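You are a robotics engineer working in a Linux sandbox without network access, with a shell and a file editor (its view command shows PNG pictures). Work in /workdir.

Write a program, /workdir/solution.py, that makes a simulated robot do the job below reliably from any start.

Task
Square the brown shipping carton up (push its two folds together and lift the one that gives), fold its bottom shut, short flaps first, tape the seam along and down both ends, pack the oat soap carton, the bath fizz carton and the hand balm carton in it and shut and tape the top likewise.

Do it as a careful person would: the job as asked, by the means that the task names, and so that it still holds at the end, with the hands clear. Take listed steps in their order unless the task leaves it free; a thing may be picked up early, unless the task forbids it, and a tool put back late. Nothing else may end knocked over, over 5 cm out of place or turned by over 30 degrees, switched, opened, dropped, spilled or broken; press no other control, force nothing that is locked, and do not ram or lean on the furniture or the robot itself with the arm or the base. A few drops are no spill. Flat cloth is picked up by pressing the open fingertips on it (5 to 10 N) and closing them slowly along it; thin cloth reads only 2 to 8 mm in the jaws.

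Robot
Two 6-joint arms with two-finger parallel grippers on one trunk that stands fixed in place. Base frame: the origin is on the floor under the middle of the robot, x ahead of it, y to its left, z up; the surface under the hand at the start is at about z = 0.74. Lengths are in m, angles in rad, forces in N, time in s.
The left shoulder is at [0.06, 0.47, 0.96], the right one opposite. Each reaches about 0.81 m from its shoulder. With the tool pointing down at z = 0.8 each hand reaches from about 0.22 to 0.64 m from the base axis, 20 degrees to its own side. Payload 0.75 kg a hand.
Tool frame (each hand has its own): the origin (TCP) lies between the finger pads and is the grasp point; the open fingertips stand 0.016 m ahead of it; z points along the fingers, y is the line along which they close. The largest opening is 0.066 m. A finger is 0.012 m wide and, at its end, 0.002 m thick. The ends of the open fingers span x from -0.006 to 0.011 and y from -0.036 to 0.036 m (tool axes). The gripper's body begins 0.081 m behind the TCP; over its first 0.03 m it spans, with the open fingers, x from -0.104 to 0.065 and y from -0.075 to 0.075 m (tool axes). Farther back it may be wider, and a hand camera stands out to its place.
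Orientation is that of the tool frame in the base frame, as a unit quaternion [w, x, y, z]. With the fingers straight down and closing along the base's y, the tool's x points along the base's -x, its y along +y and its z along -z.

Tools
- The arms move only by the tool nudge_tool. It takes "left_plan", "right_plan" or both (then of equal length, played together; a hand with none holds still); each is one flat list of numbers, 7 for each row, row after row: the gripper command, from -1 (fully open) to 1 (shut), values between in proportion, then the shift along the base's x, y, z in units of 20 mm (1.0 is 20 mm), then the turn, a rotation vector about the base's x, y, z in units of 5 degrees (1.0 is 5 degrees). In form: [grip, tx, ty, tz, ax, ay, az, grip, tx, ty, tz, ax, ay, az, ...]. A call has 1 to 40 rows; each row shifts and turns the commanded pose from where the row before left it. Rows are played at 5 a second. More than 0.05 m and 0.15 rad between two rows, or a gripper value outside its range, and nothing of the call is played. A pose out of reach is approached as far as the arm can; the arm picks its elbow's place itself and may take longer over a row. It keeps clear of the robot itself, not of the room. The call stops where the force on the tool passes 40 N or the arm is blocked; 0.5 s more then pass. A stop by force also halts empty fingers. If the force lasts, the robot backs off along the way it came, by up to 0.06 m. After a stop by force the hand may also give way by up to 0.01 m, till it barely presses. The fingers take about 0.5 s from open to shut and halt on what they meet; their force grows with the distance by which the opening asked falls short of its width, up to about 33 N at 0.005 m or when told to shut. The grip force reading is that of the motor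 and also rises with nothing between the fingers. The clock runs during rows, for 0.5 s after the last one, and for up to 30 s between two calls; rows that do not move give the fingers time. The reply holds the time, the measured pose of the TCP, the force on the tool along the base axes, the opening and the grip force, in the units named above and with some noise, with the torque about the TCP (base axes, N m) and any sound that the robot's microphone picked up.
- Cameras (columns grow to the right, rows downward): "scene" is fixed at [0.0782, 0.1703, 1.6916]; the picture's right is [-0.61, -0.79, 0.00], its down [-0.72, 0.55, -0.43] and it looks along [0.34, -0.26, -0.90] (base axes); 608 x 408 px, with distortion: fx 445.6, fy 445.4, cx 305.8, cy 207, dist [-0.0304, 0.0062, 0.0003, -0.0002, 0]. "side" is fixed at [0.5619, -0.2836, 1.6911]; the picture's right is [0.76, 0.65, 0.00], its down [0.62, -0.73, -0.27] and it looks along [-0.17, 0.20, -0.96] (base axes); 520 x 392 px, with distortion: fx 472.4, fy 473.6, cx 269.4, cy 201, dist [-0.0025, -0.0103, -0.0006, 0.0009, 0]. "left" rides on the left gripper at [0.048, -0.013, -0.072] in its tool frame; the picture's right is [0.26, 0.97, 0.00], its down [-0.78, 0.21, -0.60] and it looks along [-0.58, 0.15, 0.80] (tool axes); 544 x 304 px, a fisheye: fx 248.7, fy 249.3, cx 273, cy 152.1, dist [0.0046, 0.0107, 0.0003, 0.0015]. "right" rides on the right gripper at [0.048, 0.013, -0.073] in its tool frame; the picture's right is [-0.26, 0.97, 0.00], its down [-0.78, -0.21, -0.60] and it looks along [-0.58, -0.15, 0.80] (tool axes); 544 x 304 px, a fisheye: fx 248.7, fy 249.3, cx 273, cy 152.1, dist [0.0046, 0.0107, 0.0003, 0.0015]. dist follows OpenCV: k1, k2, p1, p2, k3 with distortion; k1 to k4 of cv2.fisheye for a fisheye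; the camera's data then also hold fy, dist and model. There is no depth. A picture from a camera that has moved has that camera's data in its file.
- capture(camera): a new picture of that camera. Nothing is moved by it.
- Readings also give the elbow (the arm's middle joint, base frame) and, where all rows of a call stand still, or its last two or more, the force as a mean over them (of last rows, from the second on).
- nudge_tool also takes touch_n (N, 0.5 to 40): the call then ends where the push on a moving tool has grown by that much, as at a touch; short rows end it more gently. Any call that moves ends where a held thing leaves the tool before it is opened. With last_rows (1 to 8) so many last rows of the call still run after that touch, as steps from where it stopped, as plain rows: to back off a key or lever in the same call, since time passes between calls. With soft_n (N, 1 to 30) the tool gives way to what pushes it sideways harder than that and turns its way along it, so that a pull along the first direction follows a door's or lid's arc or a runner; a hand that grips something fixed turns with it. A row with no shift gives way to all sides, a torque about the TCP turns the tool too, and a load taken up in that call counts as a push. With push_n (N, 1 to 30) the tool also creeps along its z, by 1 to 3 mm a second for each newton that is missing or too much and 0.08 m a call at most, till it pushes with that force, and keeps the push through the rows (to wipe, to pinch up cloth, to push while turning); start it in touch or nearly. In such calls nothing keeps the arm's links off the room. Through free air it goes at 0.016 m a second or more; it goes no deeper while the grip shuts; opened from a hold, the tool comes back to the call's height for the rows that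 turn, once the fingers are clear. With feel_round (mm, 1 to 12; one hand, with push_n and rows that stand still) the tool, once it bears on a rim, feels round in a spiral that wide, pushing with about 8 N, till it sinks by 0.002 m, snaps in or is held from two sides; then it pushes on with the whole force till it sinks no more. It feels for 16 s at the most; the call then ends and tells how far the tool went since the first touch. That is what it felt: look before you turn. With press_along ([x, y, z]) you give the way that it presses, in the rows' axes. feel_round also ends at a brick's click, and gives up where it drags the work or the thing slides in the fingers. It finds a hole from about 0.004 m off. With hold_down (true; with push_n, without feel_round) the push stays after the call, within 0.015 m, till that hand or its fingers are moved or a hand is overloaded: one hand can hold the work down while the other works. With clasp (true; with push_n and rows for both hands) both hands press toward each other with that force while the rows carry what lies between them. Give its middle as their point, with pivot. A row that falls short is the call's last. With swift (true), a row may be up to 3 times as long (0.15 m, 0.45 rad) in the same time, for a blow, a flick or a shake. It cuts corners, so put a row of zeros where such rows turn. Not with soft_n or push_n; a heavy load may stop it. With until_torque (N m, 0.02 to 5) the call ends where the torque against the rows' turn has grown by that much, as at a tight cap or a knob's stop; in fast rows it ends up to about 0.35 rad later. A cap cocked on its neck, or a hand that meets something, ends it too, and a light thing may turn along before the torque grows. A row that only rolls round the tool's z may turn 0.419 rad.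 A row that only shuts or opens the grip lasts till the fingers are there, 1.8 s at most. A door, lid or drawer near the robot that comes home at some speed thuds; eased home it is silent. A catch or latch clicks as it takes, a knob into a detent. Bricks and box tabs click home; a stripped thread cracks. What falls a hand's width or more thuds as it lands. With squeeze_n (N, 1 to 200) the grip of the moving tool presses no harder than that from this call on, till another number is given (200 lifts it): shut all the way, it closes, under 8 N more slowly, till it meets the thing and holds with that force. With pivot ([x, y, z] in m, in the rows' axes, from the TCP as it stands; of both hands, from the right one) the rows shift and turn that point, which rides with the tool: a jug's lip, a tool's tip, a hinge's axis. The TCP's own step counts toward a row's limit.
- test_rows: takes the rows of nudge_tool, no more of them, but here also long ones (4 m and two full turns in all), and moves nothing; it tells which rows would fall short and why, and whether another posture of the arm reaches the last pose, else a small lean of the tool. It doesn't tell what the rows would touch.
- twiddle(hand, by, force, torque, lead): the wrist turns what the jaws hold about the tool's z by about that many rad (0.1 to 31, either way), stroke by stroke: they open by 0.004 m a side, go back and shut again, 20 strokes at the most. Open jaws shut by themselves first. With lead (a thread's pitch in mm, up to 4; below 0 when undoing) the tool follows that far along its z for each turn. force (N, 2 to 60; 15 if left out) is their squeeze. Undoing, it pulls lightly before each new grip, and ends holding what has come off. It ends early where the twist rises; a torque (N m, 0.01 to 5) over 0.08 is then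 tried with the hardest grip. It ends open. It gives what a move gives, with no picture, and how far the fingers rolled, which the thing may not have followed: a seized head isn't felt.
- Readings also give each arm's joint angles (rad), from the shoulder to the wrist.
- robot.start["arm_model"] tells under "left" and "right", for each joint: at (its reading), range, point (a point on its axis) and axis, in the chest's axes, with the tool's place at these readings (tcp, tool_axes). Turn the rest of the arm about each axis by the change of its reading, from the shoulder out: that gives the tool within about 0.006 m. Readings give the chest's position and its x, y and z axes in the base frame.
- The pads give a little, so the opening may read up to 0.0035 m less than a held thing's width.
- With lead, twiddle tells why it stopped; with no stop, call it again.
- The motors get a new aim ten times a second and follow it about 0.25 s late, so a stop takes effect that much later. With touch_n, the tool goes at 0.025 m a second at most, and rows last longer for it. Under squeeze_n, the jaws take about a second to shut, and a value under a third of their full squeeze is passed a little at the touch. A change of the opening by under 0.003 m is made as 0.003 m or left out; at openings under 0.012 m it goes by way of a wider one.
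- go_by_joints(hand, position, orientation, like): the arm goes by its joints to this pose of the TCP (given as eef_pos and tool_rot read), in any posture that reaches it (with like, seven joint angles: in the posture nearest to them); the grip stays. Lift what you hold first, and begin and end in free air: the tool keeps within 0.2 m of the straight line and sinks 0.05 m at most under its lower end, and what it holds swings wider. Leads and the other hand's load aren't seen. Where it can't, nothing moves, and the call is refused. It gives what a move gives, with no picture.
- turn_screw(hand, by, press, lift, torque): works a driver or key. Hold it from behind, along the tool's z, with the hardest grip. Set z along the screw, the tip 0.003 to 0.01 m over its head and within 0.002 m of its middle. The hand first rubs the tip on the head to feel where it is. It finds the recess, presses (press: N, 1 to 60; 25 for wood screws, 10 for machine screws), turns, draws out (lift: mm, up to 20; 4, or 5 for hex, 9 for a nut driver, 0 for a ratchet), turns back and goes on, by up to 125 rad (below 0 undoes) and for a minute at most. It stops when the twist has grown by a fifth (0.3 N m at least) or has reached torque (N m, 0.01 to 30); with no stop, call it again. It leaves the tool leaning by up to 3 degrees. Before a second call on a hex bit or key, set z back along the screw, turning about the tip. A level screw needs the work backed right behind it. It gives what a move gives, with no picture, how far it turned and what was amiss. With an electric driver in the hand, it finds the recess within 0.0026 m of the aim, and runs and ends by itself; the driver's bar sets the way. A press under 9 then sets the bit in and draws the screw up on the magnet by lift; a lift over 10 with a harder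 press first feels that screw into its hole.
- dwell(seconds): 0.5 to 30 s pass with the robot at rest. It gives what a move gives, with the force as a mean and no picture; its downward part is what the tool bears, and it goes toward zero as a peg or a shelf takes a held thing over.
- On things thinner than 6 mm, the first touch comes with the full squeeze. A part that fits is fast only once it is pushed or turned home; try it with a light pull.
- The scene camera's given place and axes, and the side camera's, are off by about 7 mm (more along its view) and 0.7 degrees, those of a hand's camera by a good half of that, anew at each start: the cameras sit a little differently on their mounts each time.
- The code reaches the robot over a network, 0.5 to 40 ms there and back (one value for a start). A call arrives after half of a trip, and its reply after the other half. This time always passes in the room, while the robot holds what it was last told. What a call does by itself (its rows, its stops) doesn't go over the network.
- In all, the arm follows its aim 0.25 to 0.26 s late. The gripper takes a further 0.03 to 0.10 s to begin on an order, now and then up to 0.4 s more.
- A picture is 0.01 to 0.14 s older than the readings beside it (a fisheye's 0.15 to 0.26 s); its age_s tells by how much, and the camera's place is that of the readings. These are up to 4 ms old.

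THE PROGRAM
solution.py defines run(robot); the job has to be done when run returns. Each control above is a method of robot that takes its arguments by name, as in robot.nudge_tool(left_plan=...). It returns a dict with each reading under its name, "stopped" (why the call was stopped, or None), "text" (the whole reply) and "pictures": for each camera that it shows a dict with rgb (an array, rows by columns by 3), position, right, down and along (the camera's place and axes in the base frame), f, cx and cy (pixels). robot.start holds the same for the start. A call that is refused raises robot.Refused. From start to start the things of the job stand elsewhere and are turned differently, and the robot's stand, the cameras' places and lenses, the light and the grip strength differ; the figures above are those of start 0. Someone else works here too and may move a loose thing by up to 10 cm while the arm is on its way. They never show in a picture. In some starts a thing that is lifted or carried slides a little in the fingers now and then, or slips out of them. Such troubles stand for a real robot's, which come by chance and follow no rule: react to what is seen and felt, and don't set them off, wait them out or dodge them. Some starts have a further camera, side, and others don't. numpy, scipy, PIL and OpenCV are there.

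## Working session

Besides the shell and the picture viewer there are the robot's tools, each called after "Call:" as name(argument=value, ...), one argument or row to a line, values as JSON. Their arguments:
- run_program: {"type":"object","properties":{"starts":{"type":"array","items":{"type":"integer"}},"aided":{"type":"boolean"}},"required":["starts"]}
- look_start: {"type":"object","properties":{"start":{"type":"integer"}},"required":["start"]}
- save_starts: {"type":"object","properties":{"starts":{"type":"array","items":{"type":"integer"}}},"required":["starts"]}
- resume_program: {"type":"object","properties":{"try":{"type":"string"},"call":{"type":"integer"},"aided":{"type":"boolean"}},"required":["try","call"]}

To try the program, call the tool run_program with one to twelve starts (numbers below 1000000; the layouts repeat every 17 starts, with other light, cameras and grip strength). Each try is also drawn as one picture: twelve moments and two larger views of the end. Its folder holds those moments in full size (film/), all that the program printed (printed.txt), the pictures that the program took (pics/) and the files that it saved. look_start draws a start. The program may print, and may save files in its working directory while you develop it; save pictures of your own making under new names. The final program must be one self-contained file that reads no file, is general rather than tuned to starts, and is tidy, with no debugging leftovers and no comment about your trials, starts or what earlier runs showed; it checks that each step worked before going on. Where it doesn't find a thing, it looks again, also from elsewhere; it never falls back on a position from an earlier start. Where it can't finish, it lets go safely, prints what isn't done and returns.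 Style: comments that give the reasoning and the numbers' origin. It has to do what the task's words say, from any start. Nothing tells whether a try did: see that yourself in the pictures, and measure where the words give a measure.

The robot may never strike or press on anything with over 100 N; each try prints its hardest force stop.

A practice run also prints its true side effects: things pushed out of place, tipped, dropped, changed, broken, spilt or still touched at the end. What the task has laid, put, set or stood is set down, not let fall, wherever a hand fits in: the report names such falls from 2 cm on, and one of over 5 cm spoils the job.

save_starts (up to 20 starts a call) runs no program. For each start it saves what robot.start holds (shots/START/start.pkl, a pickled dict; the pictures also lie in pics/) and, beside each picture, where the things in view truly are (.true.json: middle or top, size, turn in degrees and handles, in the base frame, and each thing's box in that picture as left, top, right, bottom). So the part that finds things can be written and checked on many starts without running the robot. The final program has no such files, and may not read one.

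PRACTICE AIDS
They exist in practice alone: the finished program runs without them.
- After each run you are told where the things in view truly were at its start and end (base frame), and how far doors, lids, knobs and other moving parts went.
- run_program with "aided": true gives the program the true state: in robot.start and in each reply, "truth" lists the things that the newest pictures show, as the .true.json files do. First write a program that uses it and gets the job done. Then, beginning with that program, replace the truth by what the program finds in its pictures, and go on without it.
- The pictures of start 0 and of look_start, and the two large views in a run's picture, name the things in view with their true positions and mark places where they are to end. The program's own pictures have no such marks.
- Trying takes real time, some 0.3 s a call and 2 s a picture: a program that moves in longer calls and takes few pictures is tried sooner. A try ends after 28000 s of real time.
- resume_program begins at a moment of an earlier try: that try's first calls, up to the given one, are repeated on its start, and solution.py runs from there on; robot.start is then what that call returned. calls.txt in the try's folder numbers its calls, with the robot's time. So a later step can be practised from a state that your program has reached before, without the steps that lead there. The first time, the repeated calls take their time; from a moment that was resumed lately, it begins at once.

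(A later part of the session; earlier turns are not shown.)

```bash
cd /workdir; cat dev/hooks.py
```

```text
"""dev only: logging, saved views, marks"""
import prog,pickle,time,os,traceback,sys
from prog import *
np.set_printoptions(precision=4,suppress=True,linewidth=200)
S=dict(n=0,truth={},fresh=set(),t=0,views=0)
LOG=open('log.txt','a')
def log(*a): print(*a,file=LOG); LOG.flush()
def f(v,n=0): return '['+' '.join(f'{a:.{n}f}' for a in np.atleast_1d(v))+']'
def state(a): return f"{a.name[0]}{f(a.tip,3)} e{f(-a.miss[:3]*1e3)}{f(turn_of(a.frame.R@a.aim.R.T)/DEG)} F{f(a.force)} w{a.gap*1e3:.0f}"
def who():
    fr=sys._getframe(2)
    while fr.f_code.co_name in('move','_split','call','travel','follow','roll_to','trim','grip','park','__init__','<lambda>','<genexpr>','<listcomp>') and fr.f_back: fr=fr.f_back
    return f'{fr.f_code.co_name}:{fr.f_lineno}'
def carton():
    o=[]
    for k,t in sorted(S['truth'].items()):
        if k not in S['fresh']: continue
        if k=='C': o.append(f"C{t['centre']} y{t['yaw']:.0f} t{t['tilt']:.0f}")
        elif not k.startswith('C') and ('gun' in k or S.get('goods')) and 'board' not in k: o.append(f"{k[:4]}{t['centre']} y{t.get('yaw',0):.0f} t{t.get('tilt',0):.0f}")
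        elif k.startswith('C ') and 'now' in t: o.append(k.split()[1][:1]+k.split()[2][0].upper()+f"{t['now']:.0f}")
    return ' '.join(o)
_call=Rig.call
def call(s,control,**k):
    w=who()
    try: r=_call(s,control,**k)
    except Trouble as e: log('REFUSED',w,e); raise
    S['n']+=1; S['t']=r.get('time',S['t']); S['fresh']=set()
    for t in r.get('truth') or []: n=t['name'].replace('brown shipping carton','C').strip(); S['truth'][n]=t; S['fresh'].add(n)
    arms=[a for a in s.arms if a.name+'_plan' in k or k.get('hand')==a.name]
    extra=[l for l in r['text'].split('\n') if not l.startswith(('left_','right_','chest','time','left joints','right joints','stop'))] if control!='capture' else [carton()]
    log(f"#{S['n']} {control[:2]} {w} t{S['t']:.0f}",' | '.join(state(a) for a in arms),r.get('stopped') or '',*extra)
    if control=='nudge_tool' and S.get('watch') and any(w.startswith(x) for x in S['watch']):
        p=_call(s,'capture',camera='scene'); S['n']+=1; cv2.imwrite(f"s{S['n']:04d}.png",p['pictures']['scene']['rgb'][...,::-1]); S['fresh']=set()
        for t in p.get('truth') or []: n=t['name'].replace('brown shipping carton','C').strip(); S['truth'][n]=t; S['fresh'].add(n)
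        T=truth_site(S['truth'],s.carton.posture); M=s.carton.mouth; R=s.right; g=S['truth'].get('red tape gun')
        log(f"      {S['n']} C",f(s.carton.frame.local(T.p)[:2]*1e3),f"{wrapped(T.yaw-M.yaw,np.pi)/DEG:.0f} t{S['truth']['C']['tilt']:.0f}",*[x for x in carton().split() if x[:2]=='lW'],'R',f(M.local(R.frame(*R.contact))*1e3),f(R.force@M.R),'L',f(M.local(s.left.tip)*1e3),f(s.left.force@M.R),
            *(['gun err',f((g['centre']-(R.frame@gun_grip(*s.hanging))(-.1448,.0503,0))@M.R*1e3),f((g['handles'][0]-(R.frame@gun_grip(*s.hanging))(-.238,.033,0))@M.R*1e3)] if R.held is not None and g else []))
    return r
Rig.call=call
Rig.__getstate__=lambda s:{k:v for k,v in s.__dict__.items() if k!='robot'}
_init=View.__init__
def init(s,rig,arm,*a,**k):
    _init(s,rig,arm,*a,**k); s.truth={n:S['truth'][n] for n in S['fresh']}; s.n=S['n']; s.lag=(arm.q-arm.wanted,arm.slack.copy()); s.miss=arm.tip-arm.aim.tip
    pickle.dump(s,open(f"v{S['n']:04d}_{arm.name}.pkl",'wb'))
View.__init__=init
def peek(rig,cam='scene'):
    r=rig.call('capture',camera=cam); cv2.imwrite(f"s{S['n']:04d}.png",r['pictures'][cam]['rgb'][...,::-1])
def mark(name,obj): log(f"MARK {name} call {S['n']}"); pickle.dump((obj,{k:v for k,v in S.items() if k in('n','truth','fresh','t')}),open(f'mark_{name}.pk','wb'))
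def unmark(path):
    obj,s=pickle.load(open(path,'rb')); S.update(s); return obj
import glob,contextlib
def resume(robot,run,name):
    """the mark of that run whose joint readings match robot.start"""
    best=None
    for p in glob.glob(f'/workdir/runs/{run}*/mark_{name}.pk'):
        c,s=pickle.load(open(p,'rb'))
        d=sum(np.abs(np.delete(robot.start[a.name+'_joint angles'],2)-a.angles).sum() for a in c.arms)
        if best is None or d<best[0]: best=(d,c,s,p)
    d,c,s,p=best; S.update(s); c.robot=robot; log('resume',p,round(d,4)); assert d<.05
    c.things['platform']=Rig(robot).things['platform']
    return modern(c)
def modern(c):
    for a in getattr(c,'arms',()):
        a.load=a.load or NO_LOAD; a.accepted=a.aim,a.wanted,a.ordered,a.slack
    return c
@contextlib.contextmanager
def guard(cell):
    try: yield
    except Trouble as e: log('TROUBLE',e); print('TROUBLE',e)
_fc=prog.find_carton
def truth_site(T,posture):
    t=T.get('C')
    if not t: return None
    F=on_table(*t['centre'][:2],t['yaw']*DEG)
    return F if posture in('flat','lying') else F@Frame((.077 if posture=='bottom up' else -.077)*Y,np.eye(3))
def find_carton(views,expected,*a,**k):
    t=time.time(); r=_fc(views,expected,*a,**k); c=r[0]; T=truth_site(S['truth'],c.posture)
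    log(f"   find {c.posture} n{len(views)} {a} found {r[1]:.2f} at {f(c.frame.p[:2]*1e3)} {c.frame.yaw/DEG:.1f} off {f(expected.frame.local(c.frame.p)[:2]*1e3)} {wrapped(c.frame.yaw-expected.frame.yaw)/DEG:.1f}",f"truth {f(T.local(c.frame.p)[:2]*1e3)} {wrapped(c.frame.yaw-T.yaw,np.pi)/DEG:.1f}" if T else '',f'h{r[2]*1e3:.1f} skew {c.skew/DEG:.1f} flaps {f(c.flaps/DEG)} {time.time()-t:.1f}s'); return r
prog.find_carton=find_carton
_fit=prog.fit_carton
def fit_carton(views,guess,spread):
    r=_fit(views,guess,spread); c=r[0]
    if spread<.005:
        T=truth_site(S['truth'],c.posture)
        log(f"   confirm {c.posture} found {r[1]:.2f} off {f(guess.frame.local(c.frame.p)[:2]*1e3,1)} {wrapped(c.frame.yaw-guess.frame.yaw)/DEG:.1f}",f"truth {f(T.local(c.frame.p)[:2]*1e3)} {wrapped(c.frame.yaw-T.yaw,np.pi)/DEG:.1f}" if T else '')
    return r
prog.fit_carton=fit_carton
_hg=prog.hold_gun
def hold_gun(cell):
    try: return _hg(cell)
    finally: log('   grip',f(np.r_[cell.hanging[0],np.array(cell.hanging[1:])*1e3],1))
prog.hold_gun=hold_gun

_st=prog.still_there
def still_there(view,frame,shape,name):
    try: r=_st(view,frame,shape,name)
    except Trouble:
        n,fd,_=fit(lambda *n:(frame@Frame(vec(*n[:3]),Rz(n[3]))).world(shape),np.zeros(4),(.003,.003,.001,DEG),tones([view]),(12,8,5,3)); log('   NOT there',name,f(n*1e3,1),round(fd,2)); raise
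    t=S['truth'].get(name); log('   there',name[:4],f(frame.local(r.p)*1e3,1),f"{wrapped(r.yaw-frame.yaw)/DEG:.1f}",*(['truth',f((r.p-t['centre'])*1e3),f"{wrapped(r.yaw-t['yaw']*DEG,np.pi)/DEG:.1f}"] if t else [])); return r
prog.still_there=still_there
T0=time.time()
def _print(*a): log('PRINT',*a); print(f"[#{S['n']} t{S['t']:.0f}]",*a)
def attempt(what,step,cell):
    name=getattr(step,'__name__','pack'); log('STEP',what,name,f'wall {time.time()-T0:.0f}s')
    if S.get('stop') and S['stop'](what,name,cell): mark('stop',cell); raise SystemExit
    try: step(cell); ok=True
    except Trouble as e: _print(f'Trouble while {what}: {e}'); ok=False; S['troubles']=S.get('troubles',0)+1
    except Exception: log(traceback.format_exc()); print(traceback.format_exc()[-400:]); mark('bug',cell); raise SystemExit
    peek(cell); mark(f"{S['n']}",cell)
    if S.get('troubles',0)>S.get('patience',4): raise SystemExit
    return ok
prog.attempt=attempt
def go(robot,cell=None,first=None,**k):
    """the job, from the start or from a mark; first = a step to do before"""
    S['troubles']=0; S.update(k); prog.print=_print
    def once(r,C=prog.Cell): prog.Cell=C; return cell
    try:
        if first and not attempt('first',first,cell): attempt('first',recover,cell)
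        if cell: prog.Cell=once
        prog.run(robot)
    except SystemExit: print('stopped at',S['n'])
    print(f"calls {S['n']} t {S['t']:.0f} wall {time.time()-T0:.0f}")
for _n in ('tuck','fold','fetch_gun','run_tape'):
    def _w(cell,_f=getattr(prog,_n),_n=_n): _f(cell); log('DID',_n); mark(f"{S['n']}",cell)
    setattr(prog,_n,_w)
_sm=Stance.move
def _split(s,ways,**k):
    n=max(len(listed(w)) for w in ways.values())
    if not S.get('split') or n<2 or not any(sys._getframe(i).f_code.co_name in S['split'] for i in (2,3)): return _sm(s,ways,**k)
    for i in range(n): _sm(s,{a:listed(w)[i] for a,w in ways.items()},**{**k,'rest':k.get('rest',1) if i==n-1 else 0})
Stance.move=_split
```

```bash
cd /workdir && cat src/10_geometry.py src/55_cell.py
```

```text
import itertools
import re
from collections import Counter
from dataclasses import dataclass, field, replace
from functools import partial

import cv2
import numpy as np
from scipy.ndimage import gaussian_filter, maximum_filter
from scipy.spatial import cKDTree
from scipy.spatial.transform import Rotation

# ======================================================================================
# Geometry. Lengths are in metres, angles in radians, forces in newtons.
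# ======================================================================================

DEG = np.pi / 180
X, Y, Z = np.eye(3)
TABLE = 0.74  # the calibration is shifted so that the table top lies exactly here


class Trouble(Exception):
    """A step did not work; the text says what was seen or felt."""


class Refusal(Trouble):
    """The robot did not take an order, and nothing has moved."""


def vec(*numbers):
    return np.array(numbers, float)


def length(v):
    return np.linalg.norm(v, axis=-1)


def unit(v):
    return v / length(v)[..., None]


def wrapped(angle, period=2 * np.pi):
    return (angle + period / 2) % period - period / 2


def turned(rotation_vector):
    return Rotation.from_rotvec(rotation_vector).as_matrix()


def turn_of(R):
    return Rotation.from_matrix(R).as_rotvec()


def turn_about(k, angle):
    """The turn about axis k, for one angle or an array of them."""
    R = np.zeros(np.shape(angle) + (3, 3))
    R[..., k, k], R[..., k - 1, k - 2], R[..., k - 2, k - 1] = 1, np.sin(angle), -np.sin(angle)
    R[..., k - 1, k - 1] = R[..., k - 2, k - 2] = np.cos(angle)
    return R


Rx, Ry, Rz = (partial(turn_about, k) for k in range(3))


def axes_from(z, x):
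    """Axes with the given z, and x as near to the given one as can be."""
    z = unit(z)
    x = unit(x - z * (x @ z))
    return np.column_stack([x, np.cross(z, x), z])


DOWN = axes_from(-Z, -X)


def slanted(heading, slant, spin=0.0):
    """Tool axes for fingers that slant from straight down toward `heading` (degrees).

    Without spin the fingers close along a level line; at 90 degrees, in the upright plane.
    """
    return Rz(heading * DEG) @ Ry(-slant * DEG) @ DOWN @ Rz(spin * DEG)


@dataclass(frozen=True)
class Frame:
    """A place and three axes. Called with local coordinates, it gives the point."""

    p: np.ndarray
    R: np.ndarray

    def __call__(self, *local):
        return self.p + self.R @ local

    def __matmul__(self, other):
        return Frame(self(*other.p), self.R @ other.R)

    def inverse(self):
        return Frame(-self.R.T @ self.p, self.R.T)

    def local(self, points):
        return (points - self.p) @ self.R

    def world(self, points):
        return points @ self.R.T + self.p

    @property
    def yaw(self):
        return np.arctan2(self.R[1, 0], self.R[0, 0])


def on_table(x, y, yaw, height=0.0):
    return Frame(vec(x, y, TABLE + height), Rz(yaw))


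BASE = Frame(np.zeros(3), np.eye(3))


class Block:
    """A cuboid between two corners that are given in a frame."""

    def __init__(self, low, high, frame=BASE):
        self.half = np.subtract(high, low) / 2
        self.frame = Frame(frame(*(low + self.half)), frame.R)

    def distance(self, points):
        """From each point to the surface; below zero inside."""
        d = np.abs(self.frame.local(points)) - self.half
        return length(np.maximum(d, 0)) + np.minimum(d.max(-1), 0)

    def skin(self, spacing=0.016):
        """Points all over the surface."""
        ticks = [np.linspace(-1, 1, int(2 * h / spacing) + 2) for h in self.half]
        grid = np.array(list(itertools.product(*ticks)))
        return self.frame.world(grid[np.abs(grid).max(1) == 1] * self.half)


def clearance(points, blocks):
    """The least distance of the points from the blocks; exact only under 0.05 m."""
    low, high = points.min(0), points.max(0)
    middle, radius = (low + high) / 2, length(high - low) / 2
    near = [b for b in blocks if b.distance(middle) < radius + 0.05]
    return min([0.05] + [b.distance(points).min() for b in near])
# ======================================================================================
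# Knowing where the things are, and choosing where to work
# ======================================================================================

@dataclass(frozen=True)
class Way:
    """The aims that a hand will pass, in the frame of its work. It may take any style among
    the `swivels` and `spins` (see `Aim.within`), and come close to the things it `touches`."""

    arm: Arm
    aims: list
    swivels: tuple = (0,)
    spins: tuple = (0,)
    touches: tuple = ("carton",)
    held: np.ndarray = None  # what it will then carry, as in `Arm`
    load: tuple = NO_LOAD


@dataclass(frozen=True)
class Needs:
    """What a step needs of the carton's site: ways for the hands, and room for `swept` points.
    The search for a site begins at the `usual` one, which follows from the arms' reach."""

    ways: list
    swept: np.ndarray
    usual: Frame = None


class Cell(Rig):
    """The rig, together with what it knows of the things."""

    def __init__(self, robot):
        super().__init__(robot)
        self.carton = self.gun = None
        self.home = None     # where the gun belongs, from when it is picked up until it is back
        self.hanging = None  # how the gun sits in the right hand (see `gun_grip`)
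        self.sealed, self.packed = [], []  # the postures in which tape was seen to hold; the goods inside

    def note_carton(self, carton):
        self.carton, self.things["carton"] = carton, carton.blocks()

    def note_gun(self, frame):
        self.gun, self.things["tape gun"] = frame, gun_blocks(frame)

    def judge(self, way, site, enough=1.0, floor=-np.inf):
        """The best style for a way at a site: its ease, the style, and the wrist's bend.

        An ease of 1 means 10 degrees short of every joint's end, 15 mm clear of all things, and
        0.8 N m to spare. The search ends at `enough`, and spends no time on what is under `floor`.
        """
        arm, blocks, best = way.arm, self.blocks(*way.touches), (floor, None, None)
        for style in itertools.product(way.swivels, way.spins):
            aims = [aim.within(site, *style) for aim in way.aims]
            room, bend = arm.best_bend(aims)
            ease = room / (10 * DEG)
            for aim in aims:
                if ease > best[0]:
                    q = arm.solve(aim.tip, aim.R, bend)
                    ease = min(ease, clearance(arm.shape(q, aim.gap, way.held, bare=0.03), blocks) / 0.015,
                               arm.reserve(q, way.load) / 0.8 if way.load[1] else ease)
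            if ease > best[0]:
                best = ease, style, bend
            if ease >= enough:
                break
        return best

    def ease(self, needs, site, floor=-np.inf):
        """The least ease among the ways and the swept room of `needs`, up to 1."""
        least = min(1, clearance(site.world(needs.swept), self.blocks("table", "carton")) / 0.015)
        for way in needs.ways:
            if least > floor:
                least = min(least, self.judge(way, site, least, floor)[0])
        return least

    def look(self, arm, target, distance=0.34, unlike=(), side=Z, cone=1.2):
        """A picture of `target` from a free place near the hand, but away from earlier views.

        The place lies toward `side`, give or take `cone` as much sideways. A hand that holds
        something down stays where it is.
        """
        if arm.busy:
            return [View(self, arm)]

        def cost(aim):
            eye = Frame(aim.tip, aim.R)(*MOUNT[arm.name].p)
            novelty = min([0.15] + [length(eye - view.eye.p) for view in unlike])
            return np.abs(arm.solve(aim.tip, aim.R) - arm.q) @ SWING - 8 * novelty

        neighbour = self.other(arm).cloud()
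        gap = WIDEST if arm.held is None else arm.aim.gap
        aims = [looking(arm, target + distance * unit(side + cone * self.random.uniform(-1, 1, 3) * (1, 1, 0)), target,
                        self.random.uniform(-100, 100)).but(gap=gap) for _ in range(400)]
        for aim in sorted(aims, key=cost):
            q = arm.solve(aim.tip, aim.R)
            if arm.comfortable(q):
                points, sight = arm.shape(q, gap, arm.held), np.linspace(aim.tip, target, 8)
                if clearance(points, self.blocks()) > 0.04 and neighbour.query([*points, *sight])[0].min() > 0.05:
                    route = self.route(arm, aim, 1, attempts=40)
                    if route:
                        self.follow(arm, route, gap)
                        return [View(self, arm)]
        return []


def identify(cell, views, points):
    """Find every thing in the calibrated views, and level the calibration on their heights."""
    carton, found, height = find_carton(views, Carton(on_table(0.4, -0.15, -90 * DEG)), 0.22, 66 * DEG)
    goods = {name: find_good(views, name, vec(0.45, 0.1), 0.4, TABLE + BOARD[2]) for name in GOODS}
    gun = find_gun(views, vec(0.45, -0.5), 0.4)
    missing = [name for name, thing in {"flat carton": found > 0.55, "tape gun": gun, **goods}.items() if not thing]
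    if missing:
        raise Trouble("cannot find the " + " and the ".join(missing))
    level = np.mean([height, gun.p[2] - TABLE - GUN_HEIGHT]
                    + [good.frame.p[2] - good.half[2] - TABLE - BOARD[2] for good in goods.values()])
    for arm in cell.arms:
        arm.errors[14] -= level
        arm.aim = arm.aim.shifted(-level * Z)
    for view in views:
        view.place()
    cell.note_carton(carton)
    cell.note_gun(on_table(*gun.p[:2], gun.yaw, GUN_HEIGHT))
    cell.things.update({name: [good] for name, good in goods.items()})
    cell.things["board"] = [find_board(views, goods.values())]
    cell.things["leaflet"] = [find_leaflet(points - level * Z, cell.random)]


def take_stock(cell):
    """Calibrate the arms and find the things; what is missed is looked for from other places."""
    # Until they are found: room for low things anywhere, and for tall ones at the back.
    cell.things["unknown"] = [Block((0.15, -0.8, 0.7), (1, 0.6, 0.86)), Block((0.55, -0.6, 0.7), (1, 0.2, 1.01))]
    cell.park(*cell.arms)
    views = survey(cell, scatter=0.03 if cell.left.errors.any() else 0.0)
    identify(cell, views, calibrate(cell, views))
    del cell.things["unknown"]


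def locate(cell, *expected):
    """Find the carton, in one of the expected states, with both hands' cameras from ever more places."""
    # Once the bottom is shut, the outlines do not tell it from the top; its tape does.
    views, by_tape = [], cell.sealed and len({state.posture for state in expected}) > 1
    for reach in 0.06, 0.12, 0.2:
        for arm in cell.arms:
            views += cell.look(arm, expected[0].outline().mean(0), unlike=views)
        if len(views) > 2 or len(expected) == 1:
            for carton, found, _ in sorted((find_carton(views, state, reach) for state in expected), key=lambda result: -result[1]):
                if found > 0.55 and not (by_tape and tape_seen(views, carton.bottom).sum() < 3):
                    return cell.note_carton(carton)
    raise Trouble("cannot find the carton")


def apart(first, second):
    """About how far a carton's ends move between two frames."""
    return length(first.p - second.p) + HALF_LENGTH * abs(wrapped(first.yaw - second.yaw))


def between(first, second, part):
    return on_table(*(first.p + part * (second.p - first.p))[:2], first.yaw + part * wrapped(second.yaw - first.yaw))


class Stance:
    """Hands that have gone to the first aims of their ways, and now work in the site's frame."""

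    def __init__(self, cell, site, *ways):
        self.cell, self.site, self.styles, self.swept, goals = cell, site, {}, [], {}
        for way in ways:
            ease, style, bend = cell.judge(way, site, enough=1.2)
            if ease <= 0:
                raise Trouble("the hands have no room there")
            aims = [aim.within(site, *style) for aim in way.aims]
            self.styles[way.arm], goals[way.arm] = style, (aims[0], bend)
            self.swept += [way.arm.shape(way.arm.solve(aim.tip, aim.R, bend), aim.gap, way.held) for aim in aims]
        cell.travel({**self.hindrances(), **goals})

    def hindrances(self):
        """Where to send a free hand that has no part in the work but is in its way."""
        return {arm: parked(arm) for arm in self.cell.arms if arm not in self.styles and not arm.busy
                and arm.cloud().query(np.vstack(self.swept), distance_upper_bound=0.06)[0].min() < 0.05}

    def move(self, ways, **options):
        return self.cell.move({arm: [aim.within(self.site, *self.styles[arm]) for aim in listed(way)]
                               for arm, way in ways.items()}, **options)

    def tip(self, arm):
        return self.site.local(arm.tip)


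def stand_by(cell, *ways):
    """Take a stance at the carton and look once more: someone may have moved it meanwhile.

    From so near, the views can confirm its place, but are too narrow to find a new one.
    """
    stance = Stance(cell, cell.carton.frame, *ways)
    views = [View(cell, arm) for arm in stance.styles if arm.held is None]
    views = views or cell.look(cell.left, cell.carton.outline().mean(0), 0.38)
    cell.travel(stance.hindrances())
    carton, found, *_ = fit_carton(views, cell.carton, 0.003)
    if found > 0.42 and apart(stance.site, carton.frame) < 0.007:
        if len(views) > 1:
            cell.note_carton(carton)
            stance.site = carton.frame
        return stance
    locate(cell, cell.carton)
    if apart(stance.site, cell.carton.frame) > 0.015:
        raise Trouble("the carton was not where it had been seen")
    return Stance(cell, cell.carton.frame, *ways)


def still_there(view, frame, shape, name):
    """A thing's frame, refined by a last view from near by; trouble if it has been moved."""
    def frame_at(*numbers):
        return frame @ Frame(vec(*numbers[:3]), Rz(numbers[3]))

    numbers, found, _ = fit(lambda *n: frame_at(*n).world(shape), np.zeros(4), (0.003, 0.003, 0.001, DEG), tones([view]), (12, 8, 5, 3))
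    if found < 0.4 or length(numbers[:3]) > 0.007:
        raise Trouble(f"the {name} was not where it had been seen")
    return frame_at(*numbers)
```

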